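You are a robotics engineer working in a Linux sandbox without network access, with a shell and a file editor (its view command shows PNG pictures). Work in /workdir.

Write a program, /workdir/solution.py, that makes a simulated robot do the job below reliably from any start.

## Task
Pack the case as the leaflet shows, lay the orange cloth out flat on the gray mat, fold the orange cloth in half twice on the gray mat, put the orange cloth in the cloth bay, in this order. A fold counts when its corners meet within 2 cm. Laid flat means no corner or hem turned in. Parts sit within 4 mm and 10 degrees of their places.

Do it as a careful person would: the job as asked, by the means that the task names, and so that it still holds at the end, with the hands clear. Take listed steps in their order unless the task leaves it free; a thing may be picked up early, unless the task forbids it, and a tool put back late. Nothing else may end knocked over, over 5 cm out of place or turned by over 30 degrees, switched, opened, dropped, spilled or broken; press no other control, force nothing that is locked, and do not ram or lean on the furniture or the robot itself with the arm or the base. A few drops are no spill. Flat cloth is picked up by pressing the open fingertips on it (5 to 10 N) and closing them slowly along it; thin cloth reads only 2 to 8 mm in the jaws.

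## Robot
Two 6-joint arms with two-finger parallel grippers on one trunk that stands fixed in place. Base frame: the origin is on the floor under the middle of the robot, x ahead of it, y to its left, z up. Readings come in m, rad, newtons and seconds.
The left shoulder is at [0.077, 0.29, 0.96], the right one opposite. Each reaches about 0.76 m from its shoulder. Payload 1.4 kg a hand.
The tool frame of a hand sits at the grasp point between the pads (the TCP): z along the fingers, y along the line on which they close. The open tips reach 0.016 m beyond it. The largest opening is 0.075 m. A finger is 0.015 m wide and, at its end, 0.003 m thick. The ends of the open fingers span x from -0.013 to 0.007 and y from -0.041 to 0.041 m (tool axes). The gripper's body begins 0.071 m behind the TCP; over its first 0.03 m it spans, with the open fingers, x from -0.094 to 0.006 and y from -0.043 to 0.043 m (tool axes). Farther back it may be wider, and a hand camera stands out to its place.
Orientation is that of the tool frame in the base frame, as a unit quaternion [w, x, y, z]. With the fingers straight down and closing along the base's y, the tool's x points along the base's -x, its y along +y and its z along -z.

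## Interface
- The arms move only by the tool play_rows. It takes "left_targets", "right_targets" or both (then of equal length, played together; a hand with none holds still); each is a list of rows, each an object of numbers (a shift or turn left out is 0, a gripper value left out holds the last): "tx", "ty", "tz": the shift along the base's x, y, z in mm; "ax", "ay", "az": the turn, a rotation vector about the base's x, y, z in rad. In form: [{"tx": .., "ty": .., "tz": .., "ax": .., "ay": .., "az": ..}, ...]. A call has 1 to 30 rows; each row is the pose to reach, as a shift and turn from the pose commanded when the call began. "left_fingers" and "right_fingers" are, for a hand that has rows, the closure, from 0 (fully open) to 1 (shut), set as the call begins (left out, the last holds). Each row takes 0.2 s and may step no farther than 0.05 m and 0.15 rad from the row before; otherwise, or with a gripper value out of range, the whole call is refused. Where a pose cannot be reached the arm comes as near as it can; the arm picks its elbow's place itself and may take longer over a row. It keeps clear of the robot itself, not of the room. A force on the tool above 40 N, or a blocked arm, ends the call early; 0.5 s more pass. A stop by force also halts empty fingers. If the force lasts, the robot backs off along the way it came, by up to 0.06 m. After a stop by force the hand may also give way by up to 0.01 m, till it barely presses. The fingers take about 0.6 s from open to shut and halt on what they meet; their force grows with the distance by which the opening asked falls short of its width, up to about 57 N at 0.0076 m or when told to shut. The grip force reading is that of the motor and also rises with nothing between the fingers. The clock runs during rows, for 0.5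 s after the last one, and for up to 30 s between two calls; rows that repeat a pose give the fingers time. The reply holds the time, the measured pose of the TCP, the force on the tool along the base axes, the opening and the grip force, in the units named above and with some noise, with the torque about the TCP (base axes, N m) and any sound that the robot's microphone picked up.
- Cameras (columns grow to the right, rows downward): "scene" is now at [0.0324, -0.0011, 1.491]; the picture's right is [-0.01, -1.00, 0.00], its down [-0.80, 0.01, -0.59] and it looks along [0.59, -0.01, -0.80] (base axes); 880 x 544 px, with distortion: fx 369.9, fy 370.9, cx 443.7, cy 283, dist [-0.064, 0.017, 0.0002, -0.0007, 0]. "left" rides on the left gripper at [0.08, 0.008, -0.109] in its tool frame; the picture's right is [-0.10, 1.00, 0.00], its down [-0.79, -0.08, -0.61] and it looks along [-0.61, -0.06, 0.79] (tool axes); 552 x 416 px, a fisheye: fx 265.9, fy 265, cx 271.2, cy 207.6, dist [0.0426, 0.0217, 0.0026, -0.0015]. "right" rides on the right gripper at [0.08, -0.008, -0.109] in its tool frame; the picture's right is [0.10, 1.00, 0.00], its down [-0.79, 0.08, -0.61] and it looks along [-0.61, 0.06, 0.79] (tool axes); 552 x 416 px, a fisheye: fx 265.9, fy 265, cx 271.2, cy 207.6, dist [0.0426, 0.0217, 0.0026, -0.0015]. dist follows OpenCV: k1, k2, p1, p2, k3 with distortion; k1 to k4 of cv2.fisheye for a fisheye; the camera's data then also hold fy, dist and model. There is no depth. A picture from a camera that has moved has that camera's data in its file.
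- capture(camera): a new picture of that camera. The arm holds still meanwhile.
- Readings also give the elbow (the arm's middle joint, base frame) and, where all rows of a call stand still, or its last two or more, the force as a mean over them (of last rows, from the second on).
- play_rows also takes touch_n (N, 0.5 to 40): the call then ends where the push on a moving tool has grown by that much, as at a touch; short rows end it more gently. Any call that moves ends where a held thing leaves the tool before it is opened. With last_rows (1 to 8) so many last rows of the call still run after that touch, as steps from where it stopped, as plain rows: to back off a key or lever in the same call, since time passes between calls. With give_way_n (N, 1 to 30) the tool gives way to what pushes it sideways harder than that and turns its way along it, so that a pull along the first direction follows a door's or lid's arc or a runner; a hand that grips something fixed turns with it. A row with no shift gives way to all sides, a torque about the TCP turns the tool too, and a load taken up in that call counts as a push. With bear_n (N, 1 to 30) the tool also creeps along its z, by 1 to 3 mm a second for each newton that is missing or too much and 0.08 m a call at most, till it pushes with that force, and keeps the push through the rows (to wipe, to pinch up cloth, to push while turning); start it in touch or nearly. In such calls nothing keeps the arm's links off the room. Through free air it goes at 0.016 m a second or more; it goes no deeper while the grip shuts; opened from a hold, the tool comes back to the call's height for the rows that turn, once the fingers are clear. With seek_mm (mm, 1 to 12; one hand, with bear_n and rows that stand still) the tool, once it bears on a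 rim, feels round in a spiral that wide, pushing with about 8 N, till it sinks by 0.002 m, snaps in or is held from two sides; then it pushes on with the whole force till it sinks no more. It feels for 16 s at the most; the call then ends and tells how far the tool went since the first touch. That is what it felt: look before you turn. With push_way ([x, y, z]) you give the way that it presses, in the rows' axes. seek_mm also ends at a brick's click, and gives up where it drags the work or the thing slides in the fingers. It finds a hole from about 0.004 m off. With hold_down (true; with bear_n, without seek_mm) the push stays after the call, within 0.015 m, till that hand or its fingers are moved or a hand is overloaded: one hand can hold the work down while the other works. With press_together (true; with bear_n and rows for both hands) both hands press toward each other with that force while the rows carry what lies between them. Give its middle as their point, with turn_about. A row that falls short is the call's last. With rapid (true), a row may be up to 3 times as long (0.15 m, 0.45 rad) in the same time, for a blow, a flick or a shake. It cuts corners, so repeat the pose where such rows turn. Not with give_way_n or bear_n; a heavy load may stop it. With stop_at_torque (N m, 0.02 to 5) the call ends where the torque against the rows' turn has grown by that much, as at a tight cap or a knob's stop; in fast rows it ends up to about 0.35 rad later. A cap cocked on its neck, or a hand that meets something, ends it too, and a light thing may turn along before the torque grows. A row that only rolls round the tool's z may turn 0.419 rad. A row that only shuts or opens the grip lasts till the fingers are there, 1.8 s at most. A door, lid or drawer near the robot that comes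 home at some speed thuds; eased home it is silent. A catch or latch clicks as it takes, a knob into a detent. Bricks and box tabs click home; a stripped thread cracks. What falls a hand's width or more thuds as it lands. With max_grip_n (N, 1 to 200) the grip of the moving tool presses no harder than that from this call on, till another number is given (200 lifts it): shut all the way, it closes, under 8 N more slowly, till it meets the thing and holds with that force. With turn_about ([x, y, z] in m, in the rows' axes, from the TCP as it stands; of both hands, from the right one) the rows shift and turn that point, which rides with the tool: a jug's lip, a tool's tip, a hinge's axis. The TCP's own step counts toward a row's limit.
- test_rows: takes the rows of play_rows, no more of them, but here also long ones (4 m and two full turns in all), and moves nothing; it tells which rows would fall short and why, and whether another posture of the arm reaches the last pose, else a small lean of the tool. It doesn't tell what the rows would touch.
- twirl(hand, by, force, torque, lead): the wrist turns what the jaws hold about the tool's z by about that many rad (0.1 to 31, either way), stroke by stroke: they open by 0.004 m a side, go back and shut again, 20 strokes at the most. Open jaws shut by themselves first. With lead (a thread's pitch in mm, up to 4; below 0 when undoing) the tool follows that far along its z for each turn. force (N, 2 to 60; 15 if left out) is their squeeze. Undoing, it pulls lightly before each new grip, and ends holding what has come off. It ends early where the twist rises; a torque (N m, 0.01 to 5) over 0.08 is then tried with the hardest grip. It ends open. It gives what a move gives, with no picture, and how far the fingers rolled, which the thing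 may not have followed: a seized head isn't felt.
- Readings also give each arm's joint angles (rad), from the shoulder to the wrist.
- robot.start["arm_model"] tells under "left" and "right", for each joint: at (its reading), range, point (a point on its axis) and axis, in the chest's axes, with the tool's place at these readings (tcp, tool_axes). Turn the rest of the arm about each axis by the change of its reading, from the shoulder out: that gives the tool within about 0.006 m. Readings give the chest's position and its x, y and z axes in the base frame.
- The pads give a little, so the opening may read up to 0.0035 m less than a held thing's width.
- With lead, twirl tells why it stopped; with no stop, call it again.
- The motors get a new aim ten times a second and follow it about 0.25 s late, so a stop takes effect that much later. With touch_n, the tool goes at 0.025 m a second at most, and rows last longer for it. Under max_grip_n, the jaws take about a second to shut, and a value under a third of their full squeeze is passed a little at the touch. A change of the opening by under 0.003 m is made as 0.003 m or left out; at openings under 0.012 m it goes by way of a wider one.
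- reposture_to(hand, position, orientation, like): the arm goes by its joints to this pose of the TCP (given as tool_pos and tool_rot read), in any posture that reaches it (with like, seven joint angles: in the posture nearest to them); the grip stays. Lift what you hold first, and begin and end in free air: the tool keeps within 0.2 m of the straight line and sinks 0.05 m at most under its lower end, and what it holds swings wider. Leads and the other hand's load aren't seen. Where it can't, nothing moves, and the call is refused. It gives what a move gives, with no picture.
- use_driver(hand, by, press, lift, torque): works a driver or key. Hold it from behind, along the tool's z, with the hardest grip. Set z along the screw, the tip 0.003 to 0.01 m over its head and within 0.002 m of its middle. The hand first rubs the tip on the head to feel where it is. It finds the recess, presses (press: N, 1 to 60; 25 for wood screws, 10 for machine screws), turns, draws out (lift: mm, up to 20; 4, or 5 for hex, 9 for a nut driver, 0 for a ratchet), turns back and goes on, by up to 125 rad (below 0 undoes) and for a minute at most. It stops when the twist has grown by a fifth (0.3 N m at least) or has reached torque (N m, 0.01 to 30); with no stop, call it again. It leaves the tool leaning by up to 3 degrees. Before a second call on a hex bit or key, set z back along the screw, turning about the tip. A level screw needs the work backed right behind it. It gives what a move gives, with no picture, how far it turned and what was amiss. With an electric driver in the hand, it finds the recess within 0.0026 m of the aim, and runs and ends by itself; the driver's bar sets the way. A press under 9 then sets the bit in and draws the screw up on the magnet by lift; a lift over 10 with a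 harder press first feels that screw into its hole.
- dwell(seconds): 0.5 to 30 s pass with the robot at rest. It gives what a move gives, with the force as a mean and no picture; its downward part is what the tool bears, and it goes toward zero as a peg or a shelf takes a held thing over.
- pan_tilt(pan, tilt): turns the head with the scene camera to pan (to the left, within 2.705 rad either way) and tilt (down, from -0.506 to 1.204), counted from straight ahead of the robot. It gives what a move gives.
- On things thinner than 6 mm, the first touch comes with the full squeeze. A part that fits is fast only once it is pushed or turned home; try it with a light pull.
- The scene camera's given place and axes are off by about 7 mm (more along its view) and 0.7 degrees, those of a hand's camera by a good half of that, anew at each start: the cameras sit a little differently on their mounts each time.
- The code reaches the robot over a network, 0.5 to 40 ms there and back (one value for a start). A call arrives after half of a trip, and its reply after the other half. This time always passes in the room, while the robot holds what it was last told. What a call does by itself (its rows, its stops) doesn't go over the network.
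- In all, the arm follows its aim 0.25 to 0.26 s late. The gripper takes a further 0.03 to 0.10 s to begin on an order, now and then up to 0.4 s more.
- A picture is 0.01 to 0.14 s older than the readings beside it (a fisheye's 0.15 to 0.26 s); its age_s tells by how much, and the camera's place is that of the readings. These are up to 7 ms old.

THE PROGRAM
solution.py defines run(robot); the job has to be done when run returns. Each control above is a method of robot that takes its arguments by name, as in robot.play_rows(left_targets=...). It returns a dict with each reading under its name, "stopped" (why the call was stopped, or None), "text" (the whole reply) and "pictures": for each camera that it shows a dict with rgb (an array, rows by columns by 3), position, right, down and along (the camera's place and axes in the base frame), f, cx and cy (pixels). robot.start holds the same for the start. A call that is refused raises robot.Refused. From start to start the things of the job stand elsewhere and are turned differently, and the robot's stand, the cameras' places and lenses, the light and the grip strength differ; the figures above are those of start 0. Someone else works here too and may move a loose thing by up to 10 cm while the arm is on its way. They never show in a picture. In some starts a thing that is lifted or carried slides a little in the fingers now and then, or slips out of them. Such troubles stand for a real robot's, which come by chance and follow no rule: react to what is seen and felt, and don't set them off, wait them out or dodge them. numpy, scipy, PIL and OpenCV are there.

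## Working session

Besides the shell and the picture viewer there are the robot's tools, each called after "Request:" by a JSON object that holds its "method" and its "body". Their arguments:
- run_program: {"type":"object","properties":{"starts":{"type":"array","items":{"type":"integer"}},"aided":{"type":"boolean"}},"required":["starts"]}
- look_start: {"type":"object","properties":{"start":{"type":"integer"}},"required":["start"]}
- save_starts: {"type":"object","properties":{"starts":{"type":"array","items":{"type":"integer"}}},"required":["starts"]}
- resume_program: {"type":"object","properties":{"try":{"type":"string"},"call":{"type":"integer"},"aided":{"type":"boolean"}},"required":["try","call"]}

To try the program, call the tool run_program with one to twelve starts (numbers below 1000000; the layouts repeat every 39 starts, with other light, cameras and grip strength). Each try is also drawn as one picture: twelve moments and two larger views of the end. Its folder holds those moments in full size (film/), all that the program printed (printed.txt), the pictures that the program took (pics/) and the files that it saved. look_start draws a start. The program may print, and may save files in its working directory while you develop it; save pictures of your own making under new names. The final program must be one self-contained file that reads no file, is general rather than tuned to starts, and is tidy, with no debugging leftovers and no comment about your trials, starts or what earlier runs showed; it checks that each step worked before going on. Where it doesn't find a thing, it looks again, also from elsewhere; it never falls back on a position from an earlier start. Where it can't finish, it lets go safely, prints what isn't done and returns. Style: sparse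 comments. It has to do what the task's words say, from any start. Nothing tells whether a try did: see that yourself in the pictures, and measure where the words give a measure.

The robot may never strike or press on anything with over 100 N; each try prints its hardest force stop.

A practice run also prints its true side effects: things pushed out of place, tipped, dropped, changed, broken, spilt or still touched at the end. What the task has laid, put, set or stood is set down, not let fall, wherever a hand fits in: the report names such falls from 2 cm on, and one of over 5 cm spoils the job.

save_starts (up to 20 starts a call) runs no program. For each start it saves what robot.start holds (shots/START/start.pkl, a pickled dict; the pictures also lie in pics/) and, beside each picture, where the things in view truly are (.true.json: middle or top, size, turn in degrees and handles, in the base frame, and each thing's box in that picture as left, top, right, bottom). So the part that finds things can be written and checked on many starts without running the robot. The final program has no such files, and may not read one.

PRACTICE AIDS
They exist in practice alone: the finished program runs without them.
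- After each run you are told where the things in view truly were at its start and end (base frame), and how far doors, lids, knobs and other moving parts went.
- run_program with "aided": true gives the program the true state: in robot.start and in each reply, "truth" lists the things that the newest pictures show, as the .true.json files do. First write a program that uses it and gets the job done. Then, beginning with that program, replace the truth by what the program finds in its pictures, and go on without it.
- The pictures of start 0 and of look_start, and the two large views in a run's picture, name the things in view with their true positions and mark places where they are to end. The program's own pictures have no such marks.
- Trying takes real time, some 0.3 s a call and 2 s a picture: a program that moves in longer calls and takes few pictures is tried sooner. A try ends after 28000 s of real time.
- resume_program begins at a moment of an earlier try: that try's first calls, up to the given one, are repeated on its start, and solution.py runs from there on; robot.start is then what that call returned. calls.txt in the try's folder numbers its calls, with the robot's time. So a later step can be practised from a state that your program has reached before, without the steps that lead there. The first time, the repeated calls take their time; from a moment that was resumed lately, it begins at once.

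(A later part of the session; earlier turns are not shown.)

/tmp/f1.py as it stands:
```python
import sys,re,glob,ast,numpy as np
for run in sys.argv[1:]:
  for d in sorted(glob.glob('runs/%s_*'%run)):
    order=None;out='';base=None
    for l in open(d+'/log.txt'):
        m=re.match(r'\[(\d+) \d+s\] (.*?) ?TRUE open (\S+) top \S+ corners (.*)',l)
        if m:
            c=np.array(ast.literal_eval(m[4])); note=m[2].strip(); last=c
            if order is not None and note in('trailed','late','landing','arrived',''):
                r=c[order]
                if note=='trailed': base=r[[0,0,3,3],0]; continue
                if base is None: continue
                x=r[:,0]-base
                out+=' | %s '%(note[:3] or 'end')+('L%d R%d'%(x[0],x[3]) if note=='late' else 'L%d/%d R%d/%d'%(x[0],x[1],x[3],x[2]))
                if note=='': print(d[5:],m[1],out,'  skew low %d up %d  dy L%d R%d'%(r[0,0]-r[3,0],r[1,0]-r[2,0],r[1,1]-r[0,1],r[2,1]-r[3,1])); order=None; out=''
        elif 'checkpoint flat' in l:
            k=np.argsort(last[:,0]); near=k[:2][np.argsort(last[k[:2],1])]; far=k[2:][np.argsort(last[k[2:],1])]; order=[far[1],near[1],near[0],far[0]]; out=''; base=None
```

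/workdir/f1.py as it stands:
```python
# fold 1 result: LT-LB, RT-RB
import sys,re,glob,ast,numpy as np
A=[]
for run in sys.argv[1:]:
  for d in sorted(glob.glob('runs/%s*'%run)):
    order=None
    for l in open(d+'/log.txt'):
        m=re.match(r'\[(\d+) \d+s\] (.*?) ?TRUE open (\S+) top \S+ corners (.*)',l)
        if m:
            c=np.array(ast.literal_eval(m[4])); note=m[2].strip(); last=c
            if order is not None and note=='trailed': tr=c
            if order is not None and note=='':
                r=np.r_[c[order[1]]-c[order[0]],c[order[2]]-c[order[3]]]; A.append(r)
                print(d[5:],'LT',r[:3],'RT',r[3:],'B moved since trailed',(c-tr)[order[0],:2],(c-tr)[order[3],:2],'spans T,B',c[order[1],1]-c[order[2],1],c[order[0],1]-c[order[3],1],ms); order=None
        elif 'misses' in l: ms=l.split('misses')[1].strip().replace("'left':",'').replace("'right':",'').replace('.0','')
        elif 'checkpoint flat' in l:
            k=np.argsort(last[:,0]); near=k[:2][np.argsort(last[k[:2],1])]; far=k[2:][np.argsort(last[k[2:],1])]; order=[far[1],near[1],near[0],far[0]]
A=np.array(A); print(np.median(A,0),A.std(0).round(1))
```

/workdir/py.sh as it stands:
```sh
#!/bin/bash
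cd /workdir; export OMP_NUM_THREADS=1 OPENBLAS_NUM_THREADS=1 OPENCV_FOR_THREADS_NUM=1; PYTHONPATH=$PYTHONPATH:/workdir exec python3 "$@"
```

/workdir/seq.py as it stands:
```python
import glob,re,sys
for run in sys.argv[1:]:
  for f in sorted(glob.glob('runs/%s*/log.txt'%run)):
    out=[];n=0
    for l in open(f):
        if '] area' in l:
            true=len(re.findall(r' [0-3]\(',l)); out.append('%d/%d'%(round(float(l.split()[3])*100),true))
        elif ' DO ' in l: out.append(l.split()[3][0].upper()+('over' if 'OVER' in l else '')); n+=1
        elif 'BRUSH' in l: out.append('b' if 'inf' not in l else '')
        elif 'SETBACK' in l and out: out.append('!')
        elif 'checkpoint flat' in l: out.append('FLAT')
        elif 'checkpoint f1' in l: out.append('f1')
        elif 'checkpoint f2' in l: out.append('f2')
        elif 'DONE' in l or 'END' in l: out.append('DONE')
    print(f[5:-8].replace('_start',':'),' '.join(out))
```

Request:
{"method": "run_program", "body": {"starts": [0,1,4,7,8,11,14,19,25,32,33,35], "aided": true}}

```text
start 0: the program ran to its end; ended at 296 s after 160 calls; force stops 0; side effects: none; picture: runs/058_start0/film.png
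truly, at the start (base frame, m): splicing block middle [0.3, -0.381, 0.764], turned 5.0 degrees; leader roll middle [0.418, -0.372, 0.757], turned 75.0 degrees; leader roll middle [0.411, -0.461, 0.753], turned 178.0 degrees; splicing roll middle [0.31, -0.53, 0.748], turned -111.0 degrees; head brush middle [0.58, -0.435, 0.784], turned 35.0 degrees; oil bottle middle [0.572, -0.343, 0.786], turned -160.0 degrees; head cleaner bottle middle [0.491, -0.483, 0.778], turned -9.0 degrees; swab tube middle [0.572, -0.527, 0.779], turned 74.0 degrees; orange cloth middle [0.459, 0.244, 0.753], its own corners [[0.447, 0.353, 0.746], [0.47, 0.293, 0.741], [0.539, 0.15, 0.746], [0.383, 0.254, 0.741]], 29% lying open; gray mat top [0.445, 0.14, 0.74], turned -90.0 degrees; cloth bay top [0.508, -0.182, 0.753], turned -90.0 degrees; case board middle [0.445, -0.26, 0.744], turned -90.0 degrees; tape care case middle [0.445, -0.182, 0.774], turned -90.0 degrees
truly, at the end (base frame, m): splicing block middle [0.3, -0.381, 0.764], turned 5.0 degrees; leader roll middle [0.418, -0.372, 0.757], turned 75.0 degrees; leader roll middle [0.411, -0.461, 0.753], turned 178.0 degrees; splicing roll middle [0.31, -0.53, 0.748], turned -111.0 degrees; head brush middle [0.58, -0.435, 0.784], turned 35.0 degrees; oil bottle middle [0.572, -0.343, 0.786], turned -160.0 degrees; head cleaner bottle middle [0.491, -0.483, 0.778], turned -9.0 degrees; swab tube middle [0.572, -0.527, 0.779], turned 74.0 degrees; orange cloth middle [0.513, -0.175, 0.757], its own corners [[0.454, -0.109, 0.754], [0.469, -0.116, 0.77], [0.454, -0.097, 0.757], [0.458, -0.108, 0.755]], 26% lying open; gray mat top [0.445, 0.14, 0.74], turned -90.0 degrees; cloth bay top [0.508, -0.182, 0.753], turned -90.0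 degrees

start 1: the program ran to its end; ended at 401 s after 228 calls; force stops 0; side effects: none; picture: runs/058_start1/film.png
truly, at the start (base frame, m): splicing block middle [0.281, -0.46, 0.764], turned 0.0 degrees; leader roll middle [0.391, -0.452, 0.757], turned -102.0 degrees; leader roll middle [0.277, -0.382, 0.757], turned -90.0 degrees; splicing roll middle [0.264, -0.542, 0.748], turned 60.0 degrees; head brush middle [0.487, -0.444, 0.784], turned 154.0 degrees; oil bottle middle [0.412, -0.58, 0.777], turned 1.0 degrees; head cleaner bottle middle [0.544, -0.425, 0.787], turned 130.0 degrees; swab tube middle [0.45, -0.544, 0.755], turned 178.0 degrees; orange cloth middle [0.388, 0.194, 0.758], its own corners [[0.372, 0.286, 0.741], [0.399, 0.211, 0.741], [0.457, 0.119, 0.741], [0.3, 0.17, 0.741]], 27% lying open; gray mat top [0.395, 0.09, 0.74], turned -90.0 degrees; cloth bay top [0.458, -0.232, 0.753], turned -90.0 degrees; case board middle [0.395, -0.31, 0.744], turned -90.0 degrees; tape care case middle [0.395, -0.232, 0.774], turned -90.0 degrees
truly, at the end (base frame, m): splicing block middle [0.281, -0.46, 0.764], turned 0.0 degrees; leader roll middle [0.391, -0.452, 0.757], turned -102.0 degrees; leader roll middle [0.277, -0.382, 0.757], turned -90.0 degrees; splicing roll middle [0.264, -0.542, 0.748], turned 60.0 degrees; head brush middle [0.487, -0.444, 0.784], turned 154.0 degrees; oil bottle middle [0.412, -0.58, 0.777], turned 1.0 degrees; head cleaner bottle middle [0.544, -0.425, 0.787], turned 130.0 degrees; swab tube middle [0.45, -0.544, 0.755], turned 178.0 degrees; orange cloth middle [0.353, 0.139, 0.744], its own corners [[0.295, 0.198, 0.741], [0.295, 0.211, 0.741], [0.309, 0.211, 0.742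], [0.297, 0.203, 0.741]], 26% lying open; gray mat top [0.395, 0.09, 0.74], turned -90.0 degrees; cloth bay top [0.458, -0.232, 0.753], turned -90.0 degrees; tape care case middle [0.395, -0.232, 0.774], turned -90.0 degrees; case board middle [0.395, -0.31, 0.744], turned -90.0 degrees; case leaflet middle [0.686, -0.066, 0.873], turned -93.0 degrees
Trying again: the cloth was not pinched

start 4: the program ran to its end; ended at 316 s after 180 calls; force stops 0; side effects: none; picture: runs/058_start4/film.png
truly, at the start (base frame, m): splicing block middle [0.289, -0.515, 0.761], turned -138.0 degrees; leader roll middle [0.519, -0.376, 0.757], turned -172.0 degrees; leader roll middle [0.383, -0.537, 0.748], turned 70.0 degrees; splicing roll middle [0.512, -0.541, 0.748], turned -126.0 degrees; head brush middle [0.44, -0.449, 0.784], turned -168.0 degrees; oil bottle middle [0.449, -0.583, 0.777], turned -101.0 degrees; head cleaner bottle middle [0.427, -0.373, 0.787], turned -105.0 degrees; swab tube middle [0.365, -0.408, 0.788], turned 50.0 degrees; orange cloth middle [0.349, 0.141, 0.754], its own corners [[0.34, 0.259, 0.741], [0.364, 0.176, 0.741], [0.417, 0.072, 0.741], [0.421, 0.143, 0.741]], 25% lying open; gray mat top [0.395, 0.09, 0.74], turned -90.0 degrees; cloth bay top [0.458, -0.232, 0.753], turned -90.0 degrees; case board middle [0.395, -0.31, 0.744], turned -90.0 degrees; tape care case middle [0.395, -0.232, 0.774], turned -90.0 degrees
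truly, at the end (base frame, m): splicing block middle [0.289, -0.515, 0.761], turned -138.0 degrees; leader roll middle [0.519, -0.376, 0.757], turned -172.0 degrees; leader roll middle [0.383, -0.537, 0.748], turned 70.0 degrees; splicing roll middle [0.512, -0.541, 0.748], turned -126.0 degrees; head brush middle [0.44, -0.449, 0.784], turned -168.0 degrees; oil bottle middle [0.449, -0.583, 0.777], turned -101.0 degrees; head cleaner bottle middle [0.427, -0.373, 0.787], turned -105.0 degrees; swab tube middle [0.365, -0.408, 0.788], turned 50.0 degrees; orange cloth middle [0.459, -0.228, 0.757], its own corners [[0.399, -0.16, 0.756], [0.398, -0.161, 0.754], [0.394, -0.172, 0.759], [0.401, -0.16, 0.764]], 26% lying open; gray mat top [0.395, 0.09, 0.74], turned -90.0 degrees; cloth bay top [0.458, -0.232, 0.753], turned -90.0 degrees; case board middle [0.395, -0.31, 0.744], turned -90.0 degrees; tape care case middle [0.395, -0.232, 0.774], turned -90.0 degrees

start 7: the program ran to its end; ended at 311 s after 173 calls; force stops 1, the hardest at 40 N; side effects: none; picture: runs/058_start7/film.png
truly, at the start (base frame, m): splicing block middle [0.474, -0.631, 0.755], turned 26.0 degrees; leader roll middle [0.389, -0.611, 0.748], turned 139.0 degrees; leader roll middle [0.383, -0.499, 0.757], turned -84.0 degrees; splicing roll middle [0.292, -0.558, 0.753], turned -172.0 degrees; head brush middle [0.461, -0.47, 0.784], turned 12.0 degrees; oil bottle middle [0.252, -0.619, 0.777], turned -132.0 degrees; head cleaner bottle middle [0.519, -0.488, 0.787], turned -111.0 degrees; swab tube middle [0.355, -0.419, 0.788], turned 50.0 degrees; orange cloth middle [0.414, 0.115, 0.757], its own corners [[0.416, 0.23, 0.741], [0.421, 0.134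, 0.741], [0.478, 0.009, 0.741], [0.332, 0.11, 0.741]], 27% lying open; gray mat top [0.395, 0.04, 0.74], turned -90.0 degrees; cloth bay top [0.458, -0.282, 0.753], turned -90.0 degrees; case board middle [0.395, -0.36, 0.744], turned -90.0 degrees; tape care case middle [0.395, -0.282, 0.774], turned -90.0 degrees
truly, at the end (base frame, m): splicing block middle [0.474, -0.631, 0.755], turned 26.0 degrees; leader roll middle [0.389, -0.611, 0.748], turned 139.0 degrees; leader roll middle [0.383, -0.499, 0.757], turned -84.0 degrees; splicing roll middle [0.292, -0.558, 0.753], turned -172.0 degrees; head brush middle [0.461, -0.47, 0.784], turned 12.0 degrees; oil bottle middle [0.252, -0.619, 0.777], turned -132.0 degrees; head cleaner bottle middle [0.519, -0.488, 0.787], turned -111.0 degrees; swab tube middle [0.355, -0.419, 0.788], turned 50.0 degrees; orange cloth middle [0.457, -0.273, 0.756], its own corners [[0.394, -0.198, 0.754], [0.401, -0.22, 0.759], [0.402, -0.205, 0.758], [0.397, -0.198, 0.755]], 27% lying open; gray mat top [0.395, 0.04, 0.74], turned -90.0 degrees; cloth bay top [0.458, -0.282, 0.753], turned -90.0 degrees; case board middle [0.395, -0.36, 0.744], turned -90.0 degrees; tape care case middle [0.395, -0.282, 0.774], turned -90.0 degrees

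start 8: the program ran to its end; ended at 414 s after 232 calls; force stops 0; side effects: none; picture: runs/058_start8/film.png
truly, at the start (base frame, m): splicing block middle [0.353, -0.403, 0.763], turned -85.0 degrees; leader roll middle [0.307, -0.282, 0.757], turned -90.0 degrees; leader roll middle [0.209, -0.29, 0.757], turned -173.0 degrees; splicing roll middle [0.416, -0.377, 0.757], turned -11.0 degrees; head brush middle [0.304, -0.408, 0.775], turned 63.0 degrees; oil bottle middle [0.299, -0.477, 0.777], turned -165.0 degrees; head cleaner bottle middle [0.487, -0.463, 0.778], turned 113.0 degrees; swab tube middle [0.404, -0.467, 0.779], turned -71.0 degrees; orange cloth middle [0.301, 0.241, 0.758], its own corners [[0.289, 0.354, 0.742], [0.305, 0.265, 0.741], [0.369, 0.173, 0.741], [0.227, 0.194, 0.741]], 23% lying open; gray mat top [0.345, 0.19, 0.74], turned -90.0 degrees; cloth bay top [0.408, -0.132, 0.753], turned -90.0 degrees; case board middle [0.345, -0.21, 0.744], turned -90.0 degrees; tape care case middle [0.345, -0.132, 0.774], turned -90.0 degrees; case leaflet middle [0.667, -0.024, 0.873], turned -80.0 degrees; blue t-shirt middle [0.635, -0.396, 0.775], its own corners (two of the hem, then the upper outer ends) [[0.63, -0.477, 0.742], [0.612, -0.401, 0.741], [0.733, -0.38, 0.741], [0.562, -0.457, 0.743]], the middle of its top edge [0.688, -0.304, 0.742], 17% lying open
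truly, at the end (base frame, m): splicing block middle [0.353, -0.403, 0.763], turned -85.0 degrees; leader roll middle [0.307, -0.282, 0.757], turned -90.0 degrees; leader roll middle [0.209, -0.29, 0.757], turned -173.0 degrees; splicing roll middle [0.416, -0.377, 0.757], turned -11.0 degrees; head brush middle [0.304, -0.408, 0.775], turned 63.0 degrees; oil bottle middle [0.299, -0.477, 0.777], turned -165.0 degrees; head cleaner bottle middle [0.487, -0.463, 0.778], turned 113.0 degrees; swab tube middle [0.404, -0.467, 0.779], turned -71.0 degrees; orange cloth middle [0.343, 0.188, 0.744], its own corners [[0.243, 0.048, 0.742], [0.334, 0.072, 0.743], [0.365, 0.266, 0.743], [0.249, 0.309, 0.748]], 60% lying open; gray mat top [0.345, 0.19, 0.74], turned -90.0 degrees; cloth bay top [0.408, -0.132, 0.753], turned -90.0 degrees; tape care case middle [0.345, -0.132, 0.774], turned -90.0 degrees; case board middle [0.345, -0.21, 0.744], turned -90.0 degrees; case leaflet middle [0.667, -0.024, 0.873], turned -80.0 degrees
Trying again: the cloth was not pinched

start 11: the program ran to its end; ended at 417 s after 247 calls; force stops 0; side effects: none; picture: runs/058_start11/film.png
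truly, at the start (base frame, m): splicing block middle [0.434, -0.67, 0.755], turned 62.0 degrees; leader roll middle [0.207, -0.484, 0.757], turned 75.0 degrees; leader roll middle [0.252, -0.6, 0.756], turned 1.0 degrees; splicing roll middle [0.301, -0.478, 0.757], turned 39.0 degrees; head brush middle [0.297, -0.68, 0.775], turned 38.0 degrees; oil bottle middle [0.369, -0.494, 0.786], turned 21.0 degrees; head cleaner bottle middle [0.481, -0.498, 0.787], turned -90.0 degrees; swab tube middle [0.492, -0.585, 0.788], turned 2.0 degrees; orange cloth middle [0.332, 0.11, 0.757], its own corners [[0.339, 0.215, 0.741], [0.339, 0.137, 0.74], [0.395, -0.011, 0.741], [0.249, 0.132, 0.741]], 31% lying open; gray mat top [0.345, -0.01, 0.74], turned -90.0 degrees; cloth bay top [0.408, -0.332, 0.753], turned -90.0 degrees; case board middle [0.345, -0.41, 0.744], turned -90.0 degrees; tape care case middle [0.345, -0.332, 0.774], turned -90.0 degrees; case leaflet middle [0.664, -0.058, 0.873], turned -84.0 degrees
truly, at the end (base frame, m): splicing block middle [0.434, -0.67, 0.755], turned 62.0 degrees; leader roll middle [0.207, -0.484, 0.757], turned 75.0 degrees; leader roll middle [0.252, -0.6, 0.756], turned 1.0 degrees; splicing roll middle [0.301, -0.478, 0.757], turned 39.0 degrees; head brush middle [0.297, -0.68, 0.775], turned 38.0 degrees; oil bottle middle [0.369, -0.494, 0.786], turned 21.0 degrees; head cleaner bottle middle [0.481, -0.498, 0.787], turned -90.0 degrees; swab tube middle [0.492, -0.585, 0.788], turned 2.0 degrees; orange cloth middle [0.363, 0.053, 0.742], its own corners [[0.228, 0.175, 0.741], [0.485, 0.189, 0.741], [0.496, -0.066, 0.741], [0.244, -0.09, 0.745]], 92% lying open; gray mat top [0.345, -0.01, 0.74], turned -90.0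 degrees; cloth bay top [0.408, -0.332, 0.753], turned -90.0 degrees; tape care case middle [0.345, -0.332, 0.774], turned -90.0 degrees; case board middle [0.345, -0.41, 0.744], turned -90.0 degrees; case leaflet middle [0.664, -0.058, 0.873], turned -84.0 degrees
The fold is not true; starting over.

start 14: the program ran to its end; ended at 376 s after 211 calls; force stops 1, the hardest at 40 N; side effects: none; picture: runs/058_start14/film.png
truly, at the start (base frame, m): splicing block middle [0.511, -0.567, 0.755], turned -23.0 degrees; leader roll middle [0.322, -0.386, 0.757], turned -176.0 degrees; leader roll middle [0.249, -0.382, 0.757], turned -94.0 degrees; splicing roll middle [0.512, -0.372, 0.757], turned 104.0 degrees; head brush middle [0.424, -0.572, 0.775], turned -146.0 degrees; oil bottle middle [0.441, -0.395, 0.786], turned 39.0 degrees; head cleaner bottle middle [0.339, -0.573, 0.778], turned -35.0 degrees; swab tube middle [0.379, -0.535, 0.755], turned 23.0 degrees; orange cloth middle [0.332, 0.104, 0.757], its own corners [[0.341, 0.222, 0.743], [0.343, 0.125, 0.741], [0.399, 0.035, 0.741], [0.235, 0.097, 0.74]], 28% lying open; gray mat top [0.395, 0.09, 0.74], turned -90.0 degrees; cloth bay top [0.458, -0.232, 0.753], turned -90.0 degrees; case board middle [0.395, -0.31, 0.744], turned -90.0 degrees; tape care case middle [0.395, -0.232, 0.774], turned -90.0 degrees
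truly, at the end (base frame, m): splicing block middle [0.511, -0.567, 0.755], turned -23.0 degrees; leader roll middle [0.322, -0.386, 0.757], turned -176.0 degrees; leader roll middle [0.249, -0.382, 0.757], turned -94.0 degrees; splicing roll middle [0.512, -0.372, 0.757], turned 104.0 degrees; head brush middle [0.424, -0.572, 0.775], turned -146.0 degrees; oil bottle middle [0.441, -0.395, 0.786], turned 39.0 degrees; head cleaner bottle middle [0.339, -0.573, 0.778], turned -35.0 degrees; swab tube middle [0.379, -0.535, 0.755], turned 23.0 degrees; orange cloth middle [0.458, -0.225, 0.756], its own corners [[0.395, -0.16, 0.754], [0.391, -0.166, 0.757], [0.392, -0.156, 0.756], [0.404, -0.158, 0.756]], 26% lying open; gray mat top [0.395, 0.09, 0.74], turned -90.0 degrees; cloth bay top [0.458, -0.232, 0.753], turned -90.0 degrees; case board middle [0.395, -0.31, 0.744], turned -90.0 degrees

start 19: the program ran to its end; ended at 415 s after 232 calls; force stops 0; side effects: none; picture: runs/058_start19/film.png
truly, at the start (base frame, m): splicing block middle [0.546, -0.522, 0.755], turned 172.0 degrees; leader roll middle [0.312, -0.448, 0.756], turned 87.0 degrees; leader roll middle [0.297, -0.342, 0.757], turned -153.0 degrees; splicing roll middle [0.529, -0.344, 0.757], turned -16.0 degrees; head brush middle [0.518, -0.414, 0.784], turned 116.0 degrees; oil bottle middle [0.413, -0.331, 0.786], turned -119.0 degrees; head cleaner bottle middle [0.595, -0.348, 0.787], turned 126.0 degrees; swab tube middle [0.435, -0.509, 0.779], turned -155.0 degrees; orange cloth middle [0.396, 0.195, 0.754], its own corners [[0.374, 0.287, 0.741], [0.415, 0.22, 0.741], [0.476, 0.126, 0.741], [0.303, 0.143, 0.741]], 29% lying open; gray mat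 top [0.445, 0.14, 0.74], turned -90.0 degrees; cloth bay top [0.508, -0.182, 0.753], turned -90.0 degrees; case board middle [0.445, -0.26, 0.744], turned -90.0 degrees; tape care case middle [0.445, -0.182, 0.774], turned -90.0 degrees
truly, at the end (base frame, m): splicing block middle [0.546, -0.522, 0.755], turned 172.0 degrees; leader roll middle [0.312, -0.448, 0.756], turned 87.0 degrees; leader roll middle [0.297, -0.342, 0.757], turned -153.0 degrees; splicing roll middle [0.529, -0.344, 0.757], turned -16.0 degrees; head brush middle [0.518, -0.414, 0.784], turned 116.0 degrees; oil bottle middle [0.413, -0.331, 0.786], turned -119.0 degrees; head cleaner bottle middle [0.595, -0.348, 0.787], turned 126.0 degrees; swab tube middle [0.435, -0.509, 0.779], turned -155.0 degrees; orange cloth middle [0.365, 0.17, 0.744], its own corners [[0.306, 0.236, 0.745], [0.302, 0.234, 0.741], [0.305, 0.231, 0.756], [0.305, 0.237, 0.754]], 26% lying open; gray mat top [0.445, 0.14, 0.74], turned -90.0 degrees; cloth bay top [0.509, -0.182, 0.753], turned -90.0 degrees

start 25: the program ran to its end; ended at 413 s after 241 calls; force stops 1, the hardest at 40 N; side effects: none; picture: runs/058_start25/film.png
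truly, at the start (base frame, m): splicing block middle [0.272, -0.514, 0.761], turned -84.0 degrees; leader roll middle [0.357, -0.382, 0.757], turned -90.0 degrees; leader roll middle [0.277, -0.382, 0.757], turned -90.0 degrees; splicing roll middle [0.529, -0.564, 0.748], turned 121.0 degrees; head brush middle [0.449, -0.543, 0.775], turned -135.0 degrees; oil bottle middle [0.253, -0.44, 0.786], turned -144.0 degrees; head cleaner bottle middle [0.441, -0.448, 0.787], turned 106.0 degrees; swab tube middle [0.535, -0.444, 0.788], turned -155.0 degrees; orange cloth middle [0.438, 0.186, 0.755], its own corners [[0.419, 0.274, 0.741], [0.448, 0.202, 0.741], [0.51, 0.105, 0.741], [0.345, 0.15, 0.741]], 27% lying open; gray mat top [0.395, 0.09, 0.74], turned -90.0 degrees; cloth bay top [0.458, -0.232, 0.753], turned -90.0 degrees; tape care case middle [0.395, -0.232, 0.774], turned -90.0 degrees; case board middle [0.395, -0.31, 0.744], turned -90.0 degrees; case leaflet middle [0.709, -0.094, 0.873], turned -101.0 degrees
truly, at the end (base frame, m): splicing block middle [0.272, -0.514, 0.761], turned -84.0 degrees; leader roll middle [0.357, -0.382, 0.757], turned -90.0 degrees; leader roll middle [0.277, -0.382, 0.757], turned -90.0 degrees; splicing roll middle [0.529, -0.564, 0.748], turned 121.0 degrees; head brush middle [0.449, -0.543, 0.775], turned -135.0 degrees; oil bottle middle [0.253, -0.44, 0.786], turned -144.0 degrees; head cleaner bottle middle [0.441, -0.448, 0.787], turned 106.0 degrees; swab tube middle [0.535, -0.444, 0.788], turned -155.0 degrees; orange cloth middle [0.312, 0.174, 0.745], its own corners [[0.239, 0.215, 0.741], [0.231, 0.213, 0.745], [0.223, 0.216, 0.744], [0.242, 0.217, 0.742]], 26% lying open; gray mat top [0.395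, 0.09, 0.74], turned -90.0 degrees; cloth bay top [0.458, -0.232, 0.753], turned -90.0 degrees; tape care case middle [0.395, -0.232, 0.774], turned -90.0 degrees; case board middle [0.395, -0.31, 0.744], turned -90.0 degrees; case leaflet middle [0.709, -0.094, 0.873], turned -101.0 degrees
Trying again: the cloth was not pinched
Trying again: the cloth was not pinched
Trying again: the cloth was not pinched
Trying again: the cloth was not pinched

start 32: the program ran to its end; ended at 426 s after 247 calls; force stops 0; side effects: none; picture: runs/058_start32/film.png
truly, at the start (base frame, m): splicing block middle [0.494, -0.504, 0.764], turned 176.0 degrees; leader roll middle [0.37, -0.475, 0.757], turned 43.0 degrees; leader roll middle [0.19, -0.491, 0.757], turned 1.0 degrees; splicing roll middle [0.448, -0.565, 0.748], turned 6.0 degrees; head brush middle [0.271, -0.521, 0.784], turned -119.0 degrees; oil bottle middle [0.382, -0.541, 0.786], turned 77.0 degrees; head cleaner bottle middle [0.438, -0.629, 0.778], turned -44.0 degrees; swab tube middle [0.216, -0.6, 0.755], turned -180.0 degrees; orange cloth middle [0.386, 0.095, 0.754], its own corners [[0.378, 0.21, 0.743], [0.392, 0.123, 0.741], [0.432, 0.015, 0.742], [0.478, 0.106, 0.742]], 30% lying open; gray mat top [0.345, 0.04, 0.74], turned -90.0 degrees; cloth bay top [0.408, -0.282, 0.753], turned -90.0 degrees; case board middle [0.345, -0.36, 0.744], turned -90.0 degrees; tape care case middle [0.345, -0.282, 0.774], turned -90.0 degrees
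truly, at the end (base frame, m): splicing block middle [0.494, -0.504, 0.764], turned 176.0 degrees; leader roll middle [0.37, -0.475, 0.757], turned 43.0 degrees; leader roll middle [0.19, -0.491, 0.757], turned 1.0 degrees; splicing roll middle [0.448, -0.565, 0.748], turned 6.0 degrees; head brush middle [0.271, -0.521, 0.784], turned -119.0 degrees; oil bottle middle [0.382, -0.541, 0.786], turned 77.0 degrees; head cleaner bottle middle [0.438, -0.629, 0.778], turned -44.0 degrees; swab tube middle [0.216, -0.6, 0.755], turned -180.0 degrees; orange cloth middle [0.357, 0.134, 0.745], its own corners [[0.296, 0.196, 0.741], [0.297, 0.198, 0.748], [0.291, 0.199, 0.744], [0.3, 0.197, 0.743]], 26% lying open; gray mat top [0.345, 0.04, 0.74], turned -90.0 degrees; cloth bay top [0.408, -0.282, 0.753], turned -90.0 degrees; case board middle [0.345, -0.36, 0.744], turned -90.0 degrees; tape care case middle [0.345, -0.282, 0.774], turned -90.0 degrees

start 33: the program ran to its end; ended at 347 s after 195 calls; force stops 1, the hardest at 40 N; side effects: none; picture: runs/058_start33/film.png
truly, at the start (base frame, m): splicing block middle [0.289, -0.465, 0.751], turned -8.0 degrees; leader roll middle [0.307, -0.332, 0.757], turned -90.0 degrees; leader roll middle [0.227, -0.332, 0.757], turned -90.0 degrees; splicing roll middle [0.277, -0.525, 0.748], turned 130.0 degrees; head brush middle [0.337, -0.501, 0.775], turned -47.0 degrees; oil bottle middle [0.334, -0.406, 0.786], turned 78.0 degrees; head cleaner bottle middle [0.459, -0.37, 0.787], turned 124.0 degrees; swab tube middle [0.478, -0.501, 0.779], turned -132.0 degrees; orange cloth middle [0.319, 0.226, 0.754], its own corners [[0.321, 0.34, 0.741], [0.332, 0.266, 0.741], [0.402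, 0.136, 0.741], [0.24, 0.218, 0.741]], 30% lying open; gray mat top [0.345, 0.14, 0.74], turned -90.0 degrees; cloth bay top [0.408, -0.182, 0.753], turned -90.0 degrees; case board middle [0.345, -0.26, 0.744], turned -90.0 degrees; tape care case middle [0.345, -0.182, 0.774], turned -90.0 degrees; case leaflet middle [0.664, 0.015, 0.873], turned -89.0 degrees; blue t-shirt middle [0.635, -0.446, 0.775], its own corners (two of the hem, then the upper outer ends) [[0.63, -0.527, 0.742], [0.612, -0.451, 0.741], [0.733, -0.43, 0.741], [0.562, -0.507, 0.743]], the middle of its top edge [0.688, -0.354, 0.742], 17% lying open
truly, at the end (base frame, m): splicing block middle [0.289, -0.465, 0.751], turned -8.0 degrees; leader roll middle [0.307, -0.332, 0.757], turned -90.0 degrees; leader roll middle [0.227, -0.332, 0.757], turned -90.0 degrees; splicing roll middle [0.277, -0.525, 0.748], turned 130.0 degrees; head brush middle [0.337, -0.501, 0.775], turned -47.0 degrees; oil bottle middle [0.334, -0.406, 0.786], turned 78.0 degrees; head cleaner bottle middle [0.459, -0.37, 0.787], turned 124.0 degrees; swab tube middle [0.478, -0.501, 0.779], turned -132.0 degrees; orange cloth middle [0.402, -0.182, 0.757], its own corners [[0.334, -0.12, 0.754], [0.331, -0.134, 0.757], [0.328, -0.125, 0.757], [0.34, -0.125, 0.756]], 25% lying open; gray mat top [0.345, 0.14, 0.74], turned -90.0 degrees; cloth bay top [0.408, -0.182, 0.753], turned -90.0 degrees; case board middle [0.345, -0.26, 0.744], turned -90.0 degrees
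Trying again: the cloth was not pinched

start 35: the program ran to its end; ended at 429 s after 246 calls; force stops 0; side effects: none; picture: runs/058_start35/film.png
truly, at the start (base frame, m): splicing block middle [0.459, -0.424, 0.764], turned -54.0 degrees; leader roll middle [0.365, -0.576, 0.748], turned -30.0 degrees; leader roll middle [0.291, -0.551, 0.748], turned 4.0 degrees; splicing roll middle [0.246, -0.44, 0.757], turned -20.0 degrees; head brush middle [0.412, -0.542, 0.75], turned 1.0 degrees; oil bottle middle [0.516, -0.422, 0.786], turned 9.0 degrees; head cleaner bottle middle [0.372, -0.403, 0.787], turned -74.0 degrees; swab tube middle [0.535, -0.558, 0.779], turned -32.0 degrees; orange cloth middle [0.346, 0.196, 0.755], its own corners [[0.345, 0.312, 0.743], [0.368, 0.236, 0.741], [0.418, 0.099, 0.743], [0.278, 0.21, 0.741]], 28% lying open; gray mat top [0.395, 0.09, 0.74], turned -90.0 degrees; cloth bay top [0.458, -0.232, 0.753], turned -90.0 degrees; case board middle [0.395, -0.31, 0.744], turned -90.0 degrees; tape care case middle [0.395, -0.232, 0.774], turned -90.0 degrees
truly, at the end (base frame, m): splicing block middle [0.459, -0.424, 0.764], turned -54.0 degrees; leader roll middle [0.365, -0.576, 0.748], turned -30.0 degrees; leader roll middle [0.291, -0.551, 0.748], turned 4.0 degrees; splicing roll middle [0.246, -0.44, 0.757], turned -20.0 degrees; head brush middle [0.412, -0.542, 0.75], turned 1.0 degrees; oil bottle middle [0.516, -0.422, 0.786], turned 9.0 degrees; head cleaner bottle middle [0.372, -0.403, 0.787], turned -74.0 degrees; swab tube middle [0.535, -0.558, 0.779], turned -32.0 degrees; orange cloth middle [0.375, 0.045, 0.744], its own corners [[0.322, -0.086, 0.744], [0.329,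 -0.076, 0.742], [0.344, 0.179, 0.741], [0.324, 0.175, 0.743]], 43% lying open; gray mat top [0.395, 0.09, 0.74], turned -90.0 degrees; cloth bay top [0.458, -0.232, 0.753], turned -90.0 degrees; tape care case middle [0.395, -0.232, 0.774], turned -90.0 degrees; case board middle [0.395, -0.31, 0.744], turned -90.0 degrees; case leaflet middle [0.732, -0.103, 0.873], turned -95.0 degrees
```

```bash
cd /workdir; python3 seq.py 058 | cut -c1-250; python3 /tmp/f1.py 058 | cut -c1-200; python3 /tmp/ext.py 058 | cut -c1-200; grep -H "shut left" runs/058_*/log.txt | awk '$(NF-1)>0.0030' | cut -c1-120; grep -H "shut right" runs/058_*/log.txt | awk '$(NF-1)>0.0027' | cut -c1-120
```

```text
058:0 28/2 D 32/2 L 90/4 95/4 97/4 FLAT 49/2 f1 25/1 26/1 f2 DONE
058:1 27/3 D 33/3 L 90/4 L 86/4 b 87/4   b 87/4 b 89/4 94/4 95/4 97/4 FLAT 49/2 f1 ! 48/2 f1 25/1
058:11 31/3 L 90/4 96/4 97/4 FLAT 48/2 f1 27/1 27/1 F 33/1 L 49/2 L 80/3 L 88/4 b 85/4  
058:14 28/3 D 31/3 L 87/4 L 90/4   b 90/4 b 91/4 96/4 97/4 FLAT 50/2 f1 25/1 25/1 f2 DONE
058:19 29/2 D 31/3 L 46/3 L 80/4 L 87/4 b 89/4 b 89/4 b 92/4 b 94/4 b 91/4 b 94/4 96/4 96/4 FLAT 49/2 f1
058:25 28/3 D 31/3 L 88/4 96/4 96/4 97/4 97/4 FLAT 49/2 f1 26/1 26/1 f2 ! 26/1 f2 ! 25/1 f2 ! 24/1 f2 !
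058:32 29/1 L 82/3 L 87/3    92/3 92/3 93/3 b 90/3  Lover 61/2 L 90/4 b 95/4 96/4 96/4 98/4 FLAT 50/2 f1
058:33 29/2 D 33/3 L 90/4 93/4 94/4 94/4 FLAT 49/2 f1 ! 48/2 f1 24/1 24/1 f2 DONE
058:35 27/2 L 59/3 L 90/3 L 86/3 b 83/4 b 89/4 b 89/4 Lover 64/2 L 92/4   b 92/4 b 94/4 95/3 96/4 97/3 FLAT
058:4 24/2 L 51/3 L 87/4 93/4 94/4 95/4 FLAT 48/2 f1 26/1 25/1 f2 DONE
058:7 28/3 D 34/3 L 93/4 96/4 97/4 98/4 FLAT 50/2 f1 25/1 26/1 f2 DONE
058:8 23/3 D 28/3 L ! 28/3 F 29/3 L 63/2 L 77/3 L 88/3 b 90/3 b 90/3 b 89/3 88/3 88/3 Lover 63/2 b
058_start0 98  | lat L-4 R2 | arr L-17/0 R1/11 | end L-27/-19 R-16/-14   skew low -21 up -15  dy L1 R-4
058_start1 168  | lat L0 R0 | arr L-3/8 R-2/7 | end L-16/-11 R-18/-16   skew low -5 up -2  dy L2 R1
058_start11 83  | lat L-6 R5 | arr L-13/3 R6/15 | end L-28/-20 R-8/-11   skew low -14 up -3  dy L-2 R-3
058_start14 147  | lat L-1 R1 | arr L-14/6 R-1/8 | end L-27/-13 R-18/-13   skew low -11 up -2  dy L1 R-2
058_start19 208  | lat L-1 R1 | arr L-4/6 R-2/11 | end L-18/-13 R-18/-15   skew low 7 up 9  dy L1 R0
058_start25 121  | lat L-1 R1 | arr L-9/5 R1/8 | end L-23/-16 R-17/-17   skew low -10 up -3  dy L-2 R2
058_start32 221  | lat L0 R0 | arr L-6/7 R-1/9 | end L-19/-14 R-16/-15   skew low -1 up 3  dy L1 R3
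058_start33 110  | lat L-11 R10 | arr L-24/0 R11/24 | end L-39/-27 R-4/1   skew low -20 up -13  dy L-6 R-2
058_start4 116  | lat L2 R-3 | arr L-2/10 R-6/10 | end L-13/-9 R-23/-15   skew low 7 up 3  dy L4 R5
058_start7 109  | lat L-1 R1 | arr L-8/6 R0/9 | end L-22/-13 R-16/-15   skew low -11 up -3  dy L-2 R-1
058_start0   L 135 123                    pulls  0 arr RT  -37,z47 RB  -60,z18 -> RT  11 RB -39 LBmoved 0  133 120 137 137]
058_start33  L 142 130 125                pulls  9 arr RT  -39,z52 RB  -58,z43 -> RT  -5 RB -10 LBmoved 0  135 125 136 128]
058_start14  L 141 129 125                pulls  7 arr RT  -31,z41 RB  -39,z38 -> RT   3 RB  -5 LBmoved 0  137 136 127 133]
058_start25  L 143 128 125                pulls  6 arr RT   -6,z22 RB  -37,z39 -> RT   3 RB  -3 LBmoved 1  132 138 125 132]
058_start7   L 144 129 125                pulls  7 arr RT  -18,z42 RB  -42,z38 -> RT   7 RB  -6 LBmoved 0  135 134 128 137]
058_start1   L 151 136 127 125            pulls 19 arr RT    9,z 4 RB  -11,z31 -> RT  11 RB   7 LBmoved 0  136 140 119 127]
058_start4   L 141 134 121                pulls 16 arr RT  -25,z40 RB  -29,z37 -> RT  14 RB  10 LBmoved 1  140 132 128 139]
058_start11  L 142 128 126 125            pulls  7 arr RT   -4,z43 RB  -42,z43 -> RT  22 RB  13 LBmoved 0  137 139 122 138]
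runs/058_start0/log.txt:[109 203s]   shut left 0.0034 10.7000
runs/058_start1/log.txt:[179 318s]   shut left 0.0072 27.5000
runs/058_start1/log.txt:[200 355s]   shut left 0.0048 37.3000
runs/058_start11/log.txt:[94 159s]   shut left 0.0031 15.5000
runs/058_start19/log.txt:[219 396s]   shut left 0.0048 8.3000
runs/058_start32/log.txt:[112 194s]   shut left 0.0068 37.0000
runs/058_start32/log.txt:[232 405s]   shut left 0.0031 6.7000
runs/058_start33/log.txt:[121 219s]   shut left 0.0086 26.5000
runs/058_start33/log.txt:[142 256s]   shut left 0.0049 7.2000
runs/058_start4/log.txt:[127 222s]   shut left 0.0039 7.7000
runs/058_start8/log.txt:[102 186s]   shut left 0.0032 15.2000
runs/058_start0/log.txt:[147 271s]   shut right 0.0072 22.9000
runs/058_start14/log.txt:[198 351s]   shut right 0.0029 6.1000
runs/058_start7/log.txt:[160 286s]   shut right 0.0079 27.2000
```

```bash
cd /workdir && sed -n '/checkpoint f2/,$p' runs/058_start25/log.txt | cut -c1-190 | grep -v MEET | head -70; echo; sed -n '/checkpoint f2/,$p' runs/058_start7/log.txt | cut -c1-190 | grep -v MEET | head -40
```

```text
[160 286s] checkpoint f2 call 160
[160 286s] press [('right', [-47, -25], [0.11, 0.15, -0.16], [0.0, 0.0, 0.0]), ('left', [-118, 75], [0.3, -0.3, 0.45], [0.3, -0.3, 0.45])] cost 0.0724
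[160 286s]    passing [0.1192 0.1192 0.1192]
[164 294s]   change 0.0179
[166 297s]   pressed right miss [-1.3  0.1  0.3] F [ 2.3  0.9 12.4]
[166 297s]   pressed left miss [-0.4 -0.2  1.5] F [ 0.3  2.1 12.3]
[172 307s]   shut right 0.0016 59.0000
[173 307s] shut TRUE open 0.2600 top 0.7650 corners [[-136, 93, 1], [-145, 95, 6], [-153, 97, 4], [-133, 94, 2]]
[179 316s] SETBACK the cloth was not pinched
[181 317s]  TRUE open 0.2700 top 0.7660 corners [[-137, 94, 1], [-146, 95, 6], [-154, 97, 4], [-134, 95, 2]]
[181 317s] area 0.259 x(-121,-31 a98 f0.7) x(0,-15 a94 f0.5) x(-6,100 a141 f4.1) x(-28,117 a127 f3.5) 2(-153,97 a89 f0.2) [123 136 125 132]
[181 317s] checkpoint f2 call 181
[181 317s] press [('right', [-39, -11], [0.23, 0.3, -0.15], [0.0, 0.0, 0.0]), ('left', [-123, 77], [0.0, -0.3, 0.6], [0.0, -0.3, 0.6])] cost 0.1677
[181 317s]    passing [0.0937 0.0937 0.0937]
[185 324s]   change 0.0293
[187 327s]   pressed right miss [-1.8  0.4  0.2] F [-0.9 -1.8 10.7]
[187 327s]   pressed left miss [-1.9  0.8  1.1] F [-0.5  0.3  9.8]
[193 337s]   shut right 0.0016 59.0000
[194 337s] shut TRUE open 0.2500 top 0.7640 corners [[-142, 98, 1], [-151, 99, 5], [-159, 101, 3], [-139, 99, 2]]
[200 346s] SETBACK the cloth was not pinched
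[202 347s]  TRUE open 0.2600 top 0.7640 corners [[-142, 98, 1], [-151, 99, 5], [-159, 101, 3], [-139, 99, 2]]
[202 347s] area 0.251 x(-118,-26 a95 f0.5) x(1,7 a99 f0.9) x(-10,108 a138 f3.8) x(-34,127 a127 f3.7) 2(-157,100 a90 f0.2) [124 125 126 133]
[202 347s] checkpoint f2 call 202
[202 347s] press [('right', [-39, 5], [0.3, 0.3, -0.1], [0.0, 0.0, 0.0]), ('left', [-126, 82], [0.0, -0.3, 0.6], [0.0, -0.3, 0.6])] cost 0.1677
[202 347s]    passing [0.0557 0.0557 0.0557]
[206 354s]   change 0.0238
[208 358s]   STOP stopped in row 3 (right hand): the force on the tool passed its limit at 40 N (the readings are from after the stop); the commanded pose is now the measured one
[208 358s]   pressed right miss [-0.4 -1.   1.8] F [ 0.6 -0.3  0.2]
[208 358s]   pressed left miss [-2.  -0.9  4.5] F [-0.1 -0.1 -0.4]
[214 368s]   shut right 0.0020 21.8000
[215 368s] shut TRUE open 0.2300 top 0.7640 corners [[-144, 107, 1], [-155, 108, 5], [-161, 110, 3], [-142, 108, 2]]
[221 377s] SETBACK the cloth was not pinched
[223 378s]  TRUE open 0.2500 top 0.7640 corners [[-145, 107, 1], [-155, 107, 5], [-162, 109, 3], [-142, 108, 2]]
[223 378s] area 0.245 x(-119,-18 a91 f0.3) x(-1,24 a99 f1.1) x(-2,69 a162 f4.9) x(-14,123 a141 f4.2) x(-37,138 a128 f3.8) 2(-161,109 a89 f0.2) [125 120 127 134]
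[223 378s] checkpoint f2 call 223
[223 378s] press [('right', [-42, 19], [0.31, 0.3, -0.07], [0.0, 0.0, 0.0])] cost 0.1820
[227 391s]   change 0.0097
[229 394s]   pressed right miss [-0.1 -0.7 -1.1] F [ 1.   3.  11.2]
[233 398s]   shut right 0.0016 59.0000
[234 398s] shut TRUE open 0.2500 top 0.7650 corners [[-159, 124, 1], [-166, 122, 6], [-175, 125, 4], [-156, 126, 2]]
[240 407s] SETBACK the cloth was not pinched
[241 412s] DEVSTOP
[241 412s] wall 874.6590

[148 263s] checkpoint f2 call 148
[148 263s] press [('right', [-26, 54], [0.06, 0.3, -0.16], [0.0, 0.0, 0.0]), ('left', [-92, 152], [0.6, -0.15, 0.6], [0.6, -0.15, 0.6])] cost 0.1677
[148 263s]    passing [0.1184 0.1184 0.1184]
[152 272s]   change 0.0238
[154 276s]   pressed right miss [-1.3  1.6  0.3] F [ 1.1  1.  11.8]
[154 276s]   pressed left miss [-0.1 -2.7  2.1] F [-1.8  1.7 12.2]
[157 278s]   STOP stopped in row 1 (right hand): the force on the tool passed its limit at 40 N (the readings are from after the stop); the commanded pose is now the measured one
[160 286s]   shut right 0.0079 27.2000
[161 286s] shut TRUE open 0.2500 top 0.7640 corners [[-112, 172, 1], [-112, 160, 9], [-116, 173, 6], [-109, 172, 3]]
[163 291s]   carried right 0.0078 25.9000 miss [-3.4  0.2 -4.6] F [-0.8  0.4 -2.3]
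[164 295s]   carried right 0.0078 25.8000 miss [1.1 1.  2.7] F [-4.6  1.5 -0.1]
[165 295s] arrived TRUE open 0.2600 top 0.7780 corners [[-2, -240, 14], [6, -262, 19], [6, -246, 19], [1, -240, 15]]
[173 311s] bay TRUE open 0.2700 top 0.7720 corners [[-1, -238, 14], [6, -260, 19], [7, -245, 18], [2, -238, 15]]
[173 311s] in bay 0.2626 [-0.0716 -0.0609] [0.0706 0.0856] [0.135  0.1413 0.1283 0.1353]
[173 311s] DONE
[173 311s] wall 695.7990
```

```bash
cd /workdir && cat /tmp/vs.py | head -40; ls runs/058_start25/ runs/058_start25/pics | head -30; ./py.sh /tmp/vs.py v/a.png 4 380 0.16 058_start25:160,173,181,194,202,215,223,234; grep -h "shut right" runs/05[34578]_*/log.txt | wc -l; for d in runs/05[3478]_*; do sed -n '/checkpoint f2/,$p' $d/log.txt | grep -E "shut right|press \[" | sed -E 's/.*press \[\(.right., (\[[^]]*\]), (\[[^]]*\]).*/P \1 \2/; s/.*shut right/ ->/' | tr '\n' ' ' | cut -c1-260; echo " $d"; done | grep P
```

```text
# vs.py out cols size half RUN:call,call ... top-down scene views of dev runs, centred on the cloth
import sys,pickle
from dev import *
out,cols,size,half=sys.argv[1],int(sys.argv[2]),int(sys.argv[3]),float(sys.argv[4]); ims=[]
for a in sys.argv[5:]:
    run,_,sel=a.partition(':'); V=pickle.load(open('/workdir/runs/%s/views.pkl'%run,'rb'))
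    site=Site.__new__(Site); site.__dict__.update(V['site'])
    for n in map(int,sel.split(',')):
        n=min((k for k in V if k!='site' and V[k]['width']>800),key=lambda k:abs(k-n))
        v=unpack_views([V[n]])[0]; o=Outline(v,site); m=(o.rim.min(0)+o.rim.max(0))/2
        g=np.linspace(half,-half,size); im=from_above(v,v.rgb.astype(np.float32),TABLE_Z,m[0]+g,m[1]+g)[0]
        im=np.ascontiguousarray(np.clip(im,0,255).astype(np.uint8)[...,::-1]); cv2.putText(im,'%s:%d'%(run.split('start')[1],n),(3,12),0,.42,(255,255,255)); ims.append(im)
while len(ims)%cols: ims.append(ims[0]*0)
cv2.imwrite(out,np.vstack([np.hstack(ims[i:i+cols]) for i in range(0,len(ims),cols)]))
runs/058_start25/:
calls.txt
cp_f1.pkl
cp_f2.pkl
cp_flat.pkl
film
film.png
log.txt
pics
printed.txt
rec.pkl
solution.py
views.pkl

runs/058_start25/pics:
000_left.json
000_left.png
000_right.json
000_right.png
000_scene.json
000_scene.png
008_scene.json
008_scene.png
009_left.json
009_left.png
010_right.json
010_right.png
016_left.json
016_left.png
026_scene.json
238
P [-33, 0] [0.1, 0.15, -0.16]  -> 0.0022 56.8000 P [41, -259] [-1.54, 0.0, 0.0]  -> 0.0012 57.2000 [184 340s] press [('left', [-15, 2], [-0.82, 0.45, 0.0], [-1.57, 0.3, 0.0]), ('right', [19, -155], [1.79, 0.45, 0.0], [1.57, 0.3, 0.0])] cost 1.2158  -> 0.0019 5
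P [12, 51] [-0.0, 0.0, -0.16]  -> 0.0022 58.0000 
P [-82, -24] [0.16, 0.3, -0.16]  -> 0.0081 22.8000 
P [19, 20] [-0.0, 0.15, -0.16]  -> 0.0027 15.4000 
P [-31, -20] [-0.06, 0.15, -0.16]  -> 0.0024 50.3000 P [53, -260] [-1.58, -0.15, 0.0]  -> 0.0018 50.5000 [219 387s] press [('left', [-26, 70], [-1.33, 0.15, 0.0], [-1.57, 0.15, 0.0]), ('right', [12, -174], [1.95, 0.15, 0.0], [1.57, 0.15, 0.0])] cost 0.3745  ->
P [-8, 18] [0.01, 0.3, -0.16]  -> 0.0020 56.4000 
P [-23, 79] [0.21, 0.3, -0.16]  -> 0.0021 57.1000 
P [10, -35] [0.05, 0.45, -0.16]  -> 0.0020 53.5000 
P [-30, 50] [0.04, 0.15, -0.16]  -> 0.0078 24.5000 
P [-39, 8] [0.09, 0.15, -0.16]  -> 0.0074 40.4000 
P [-37, -15] [0.16, 0.3, -0.16]  -> 0.0021 51.8000 
P [13, 60] [0.13, 0.3, -0.16]  -> 0.0021 55.9000 
P [-37, 23] [0.14, 0.3, -0.16]  -> 0.0032 6.5000 
P [-19, -8] [-0.0, 0.15, -0.16]  -> 0.0023 11.1000 
P [-70, -24] [0.12, 0.3, -0.16]  -> 0.0083 25.8000 
P [-36, -12] [-0.08, 0.15, -0.16]  -> 0.0015 52.3000 
P [-24, 11] [-0.03, 0.3, -0.16]  -> 0.0072 30.2000 
P [-21, 3] [0.06, 0.15, -0.16]  -> 0.0082 28.1000 
P [21, -43] [0.07, 0.3, -0.16]  -> 0.0017 50.2000 
P [-72, -3] [0.14, 0.45, -0.16]  -> 0.0072 20.5000 
P [-22, 4] [0.08, 0.3, -0.16]  -> 0.0022 56.7000 
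P [-43, -6] [0.08, 0.3, -0.16]  -> 0.0035 8.1000 
P [15, -32] [0.03, 0.3, -0.16]  -> 0.0022 50.1000 
P [-7, -24] [-0.03, 0.3, -0.16]  -> 0.0018 50.6000 
P [2, 16] [0.03, 0.3, -0.16]  -> 0.0023 55.5000 
P [-25, 56] [-0.02, 0.3, -0.16]  -> 0.0064 17.3000 P [43, -256] [-1.35, 0.0, 0.0]  -> 0.0023 7.8000 [202 362s] press [('left', [43, 8], [0.67, -0.3, 0.0], [1.57, -0.3, 0.0]), ('right', [-19, -155], [1.16, 0.15, 0.0], [1.57, 0.15, 0.0])] cost 0.7088  -> 0.0023 
P [-76, -23] [0.13, 0.3, -0.16]  -> 0.0072 22.9000 
P [-17, -2] [0.05, 0.15, -0.16]  -> 0.0029 6.1000 
P [-47, -25] [0.11, 0.15, -0.16]  -> 0.0016 59.0000 P [-39, -11] [0.23, 0.3, -0.15]  -> 0.0016 59.0000 P [-39, 5] [0.3, 0.3, -0.1]  -> 0.0020 21.8000 P [-42, 19] [0.31, 0.3, -0.07]  -> 0.0016 59.0000 
P [33, 12] [0.1, 0.6, -0.16]  -> 0.0022 49.8000 
P [-6, 11] [-0.02, 0.3, -0.16]  -> 0.0020 55.6000 
P [-26, 54] [0.06, 0.3, -0.16]  -> 0.0079 27.2000 
```

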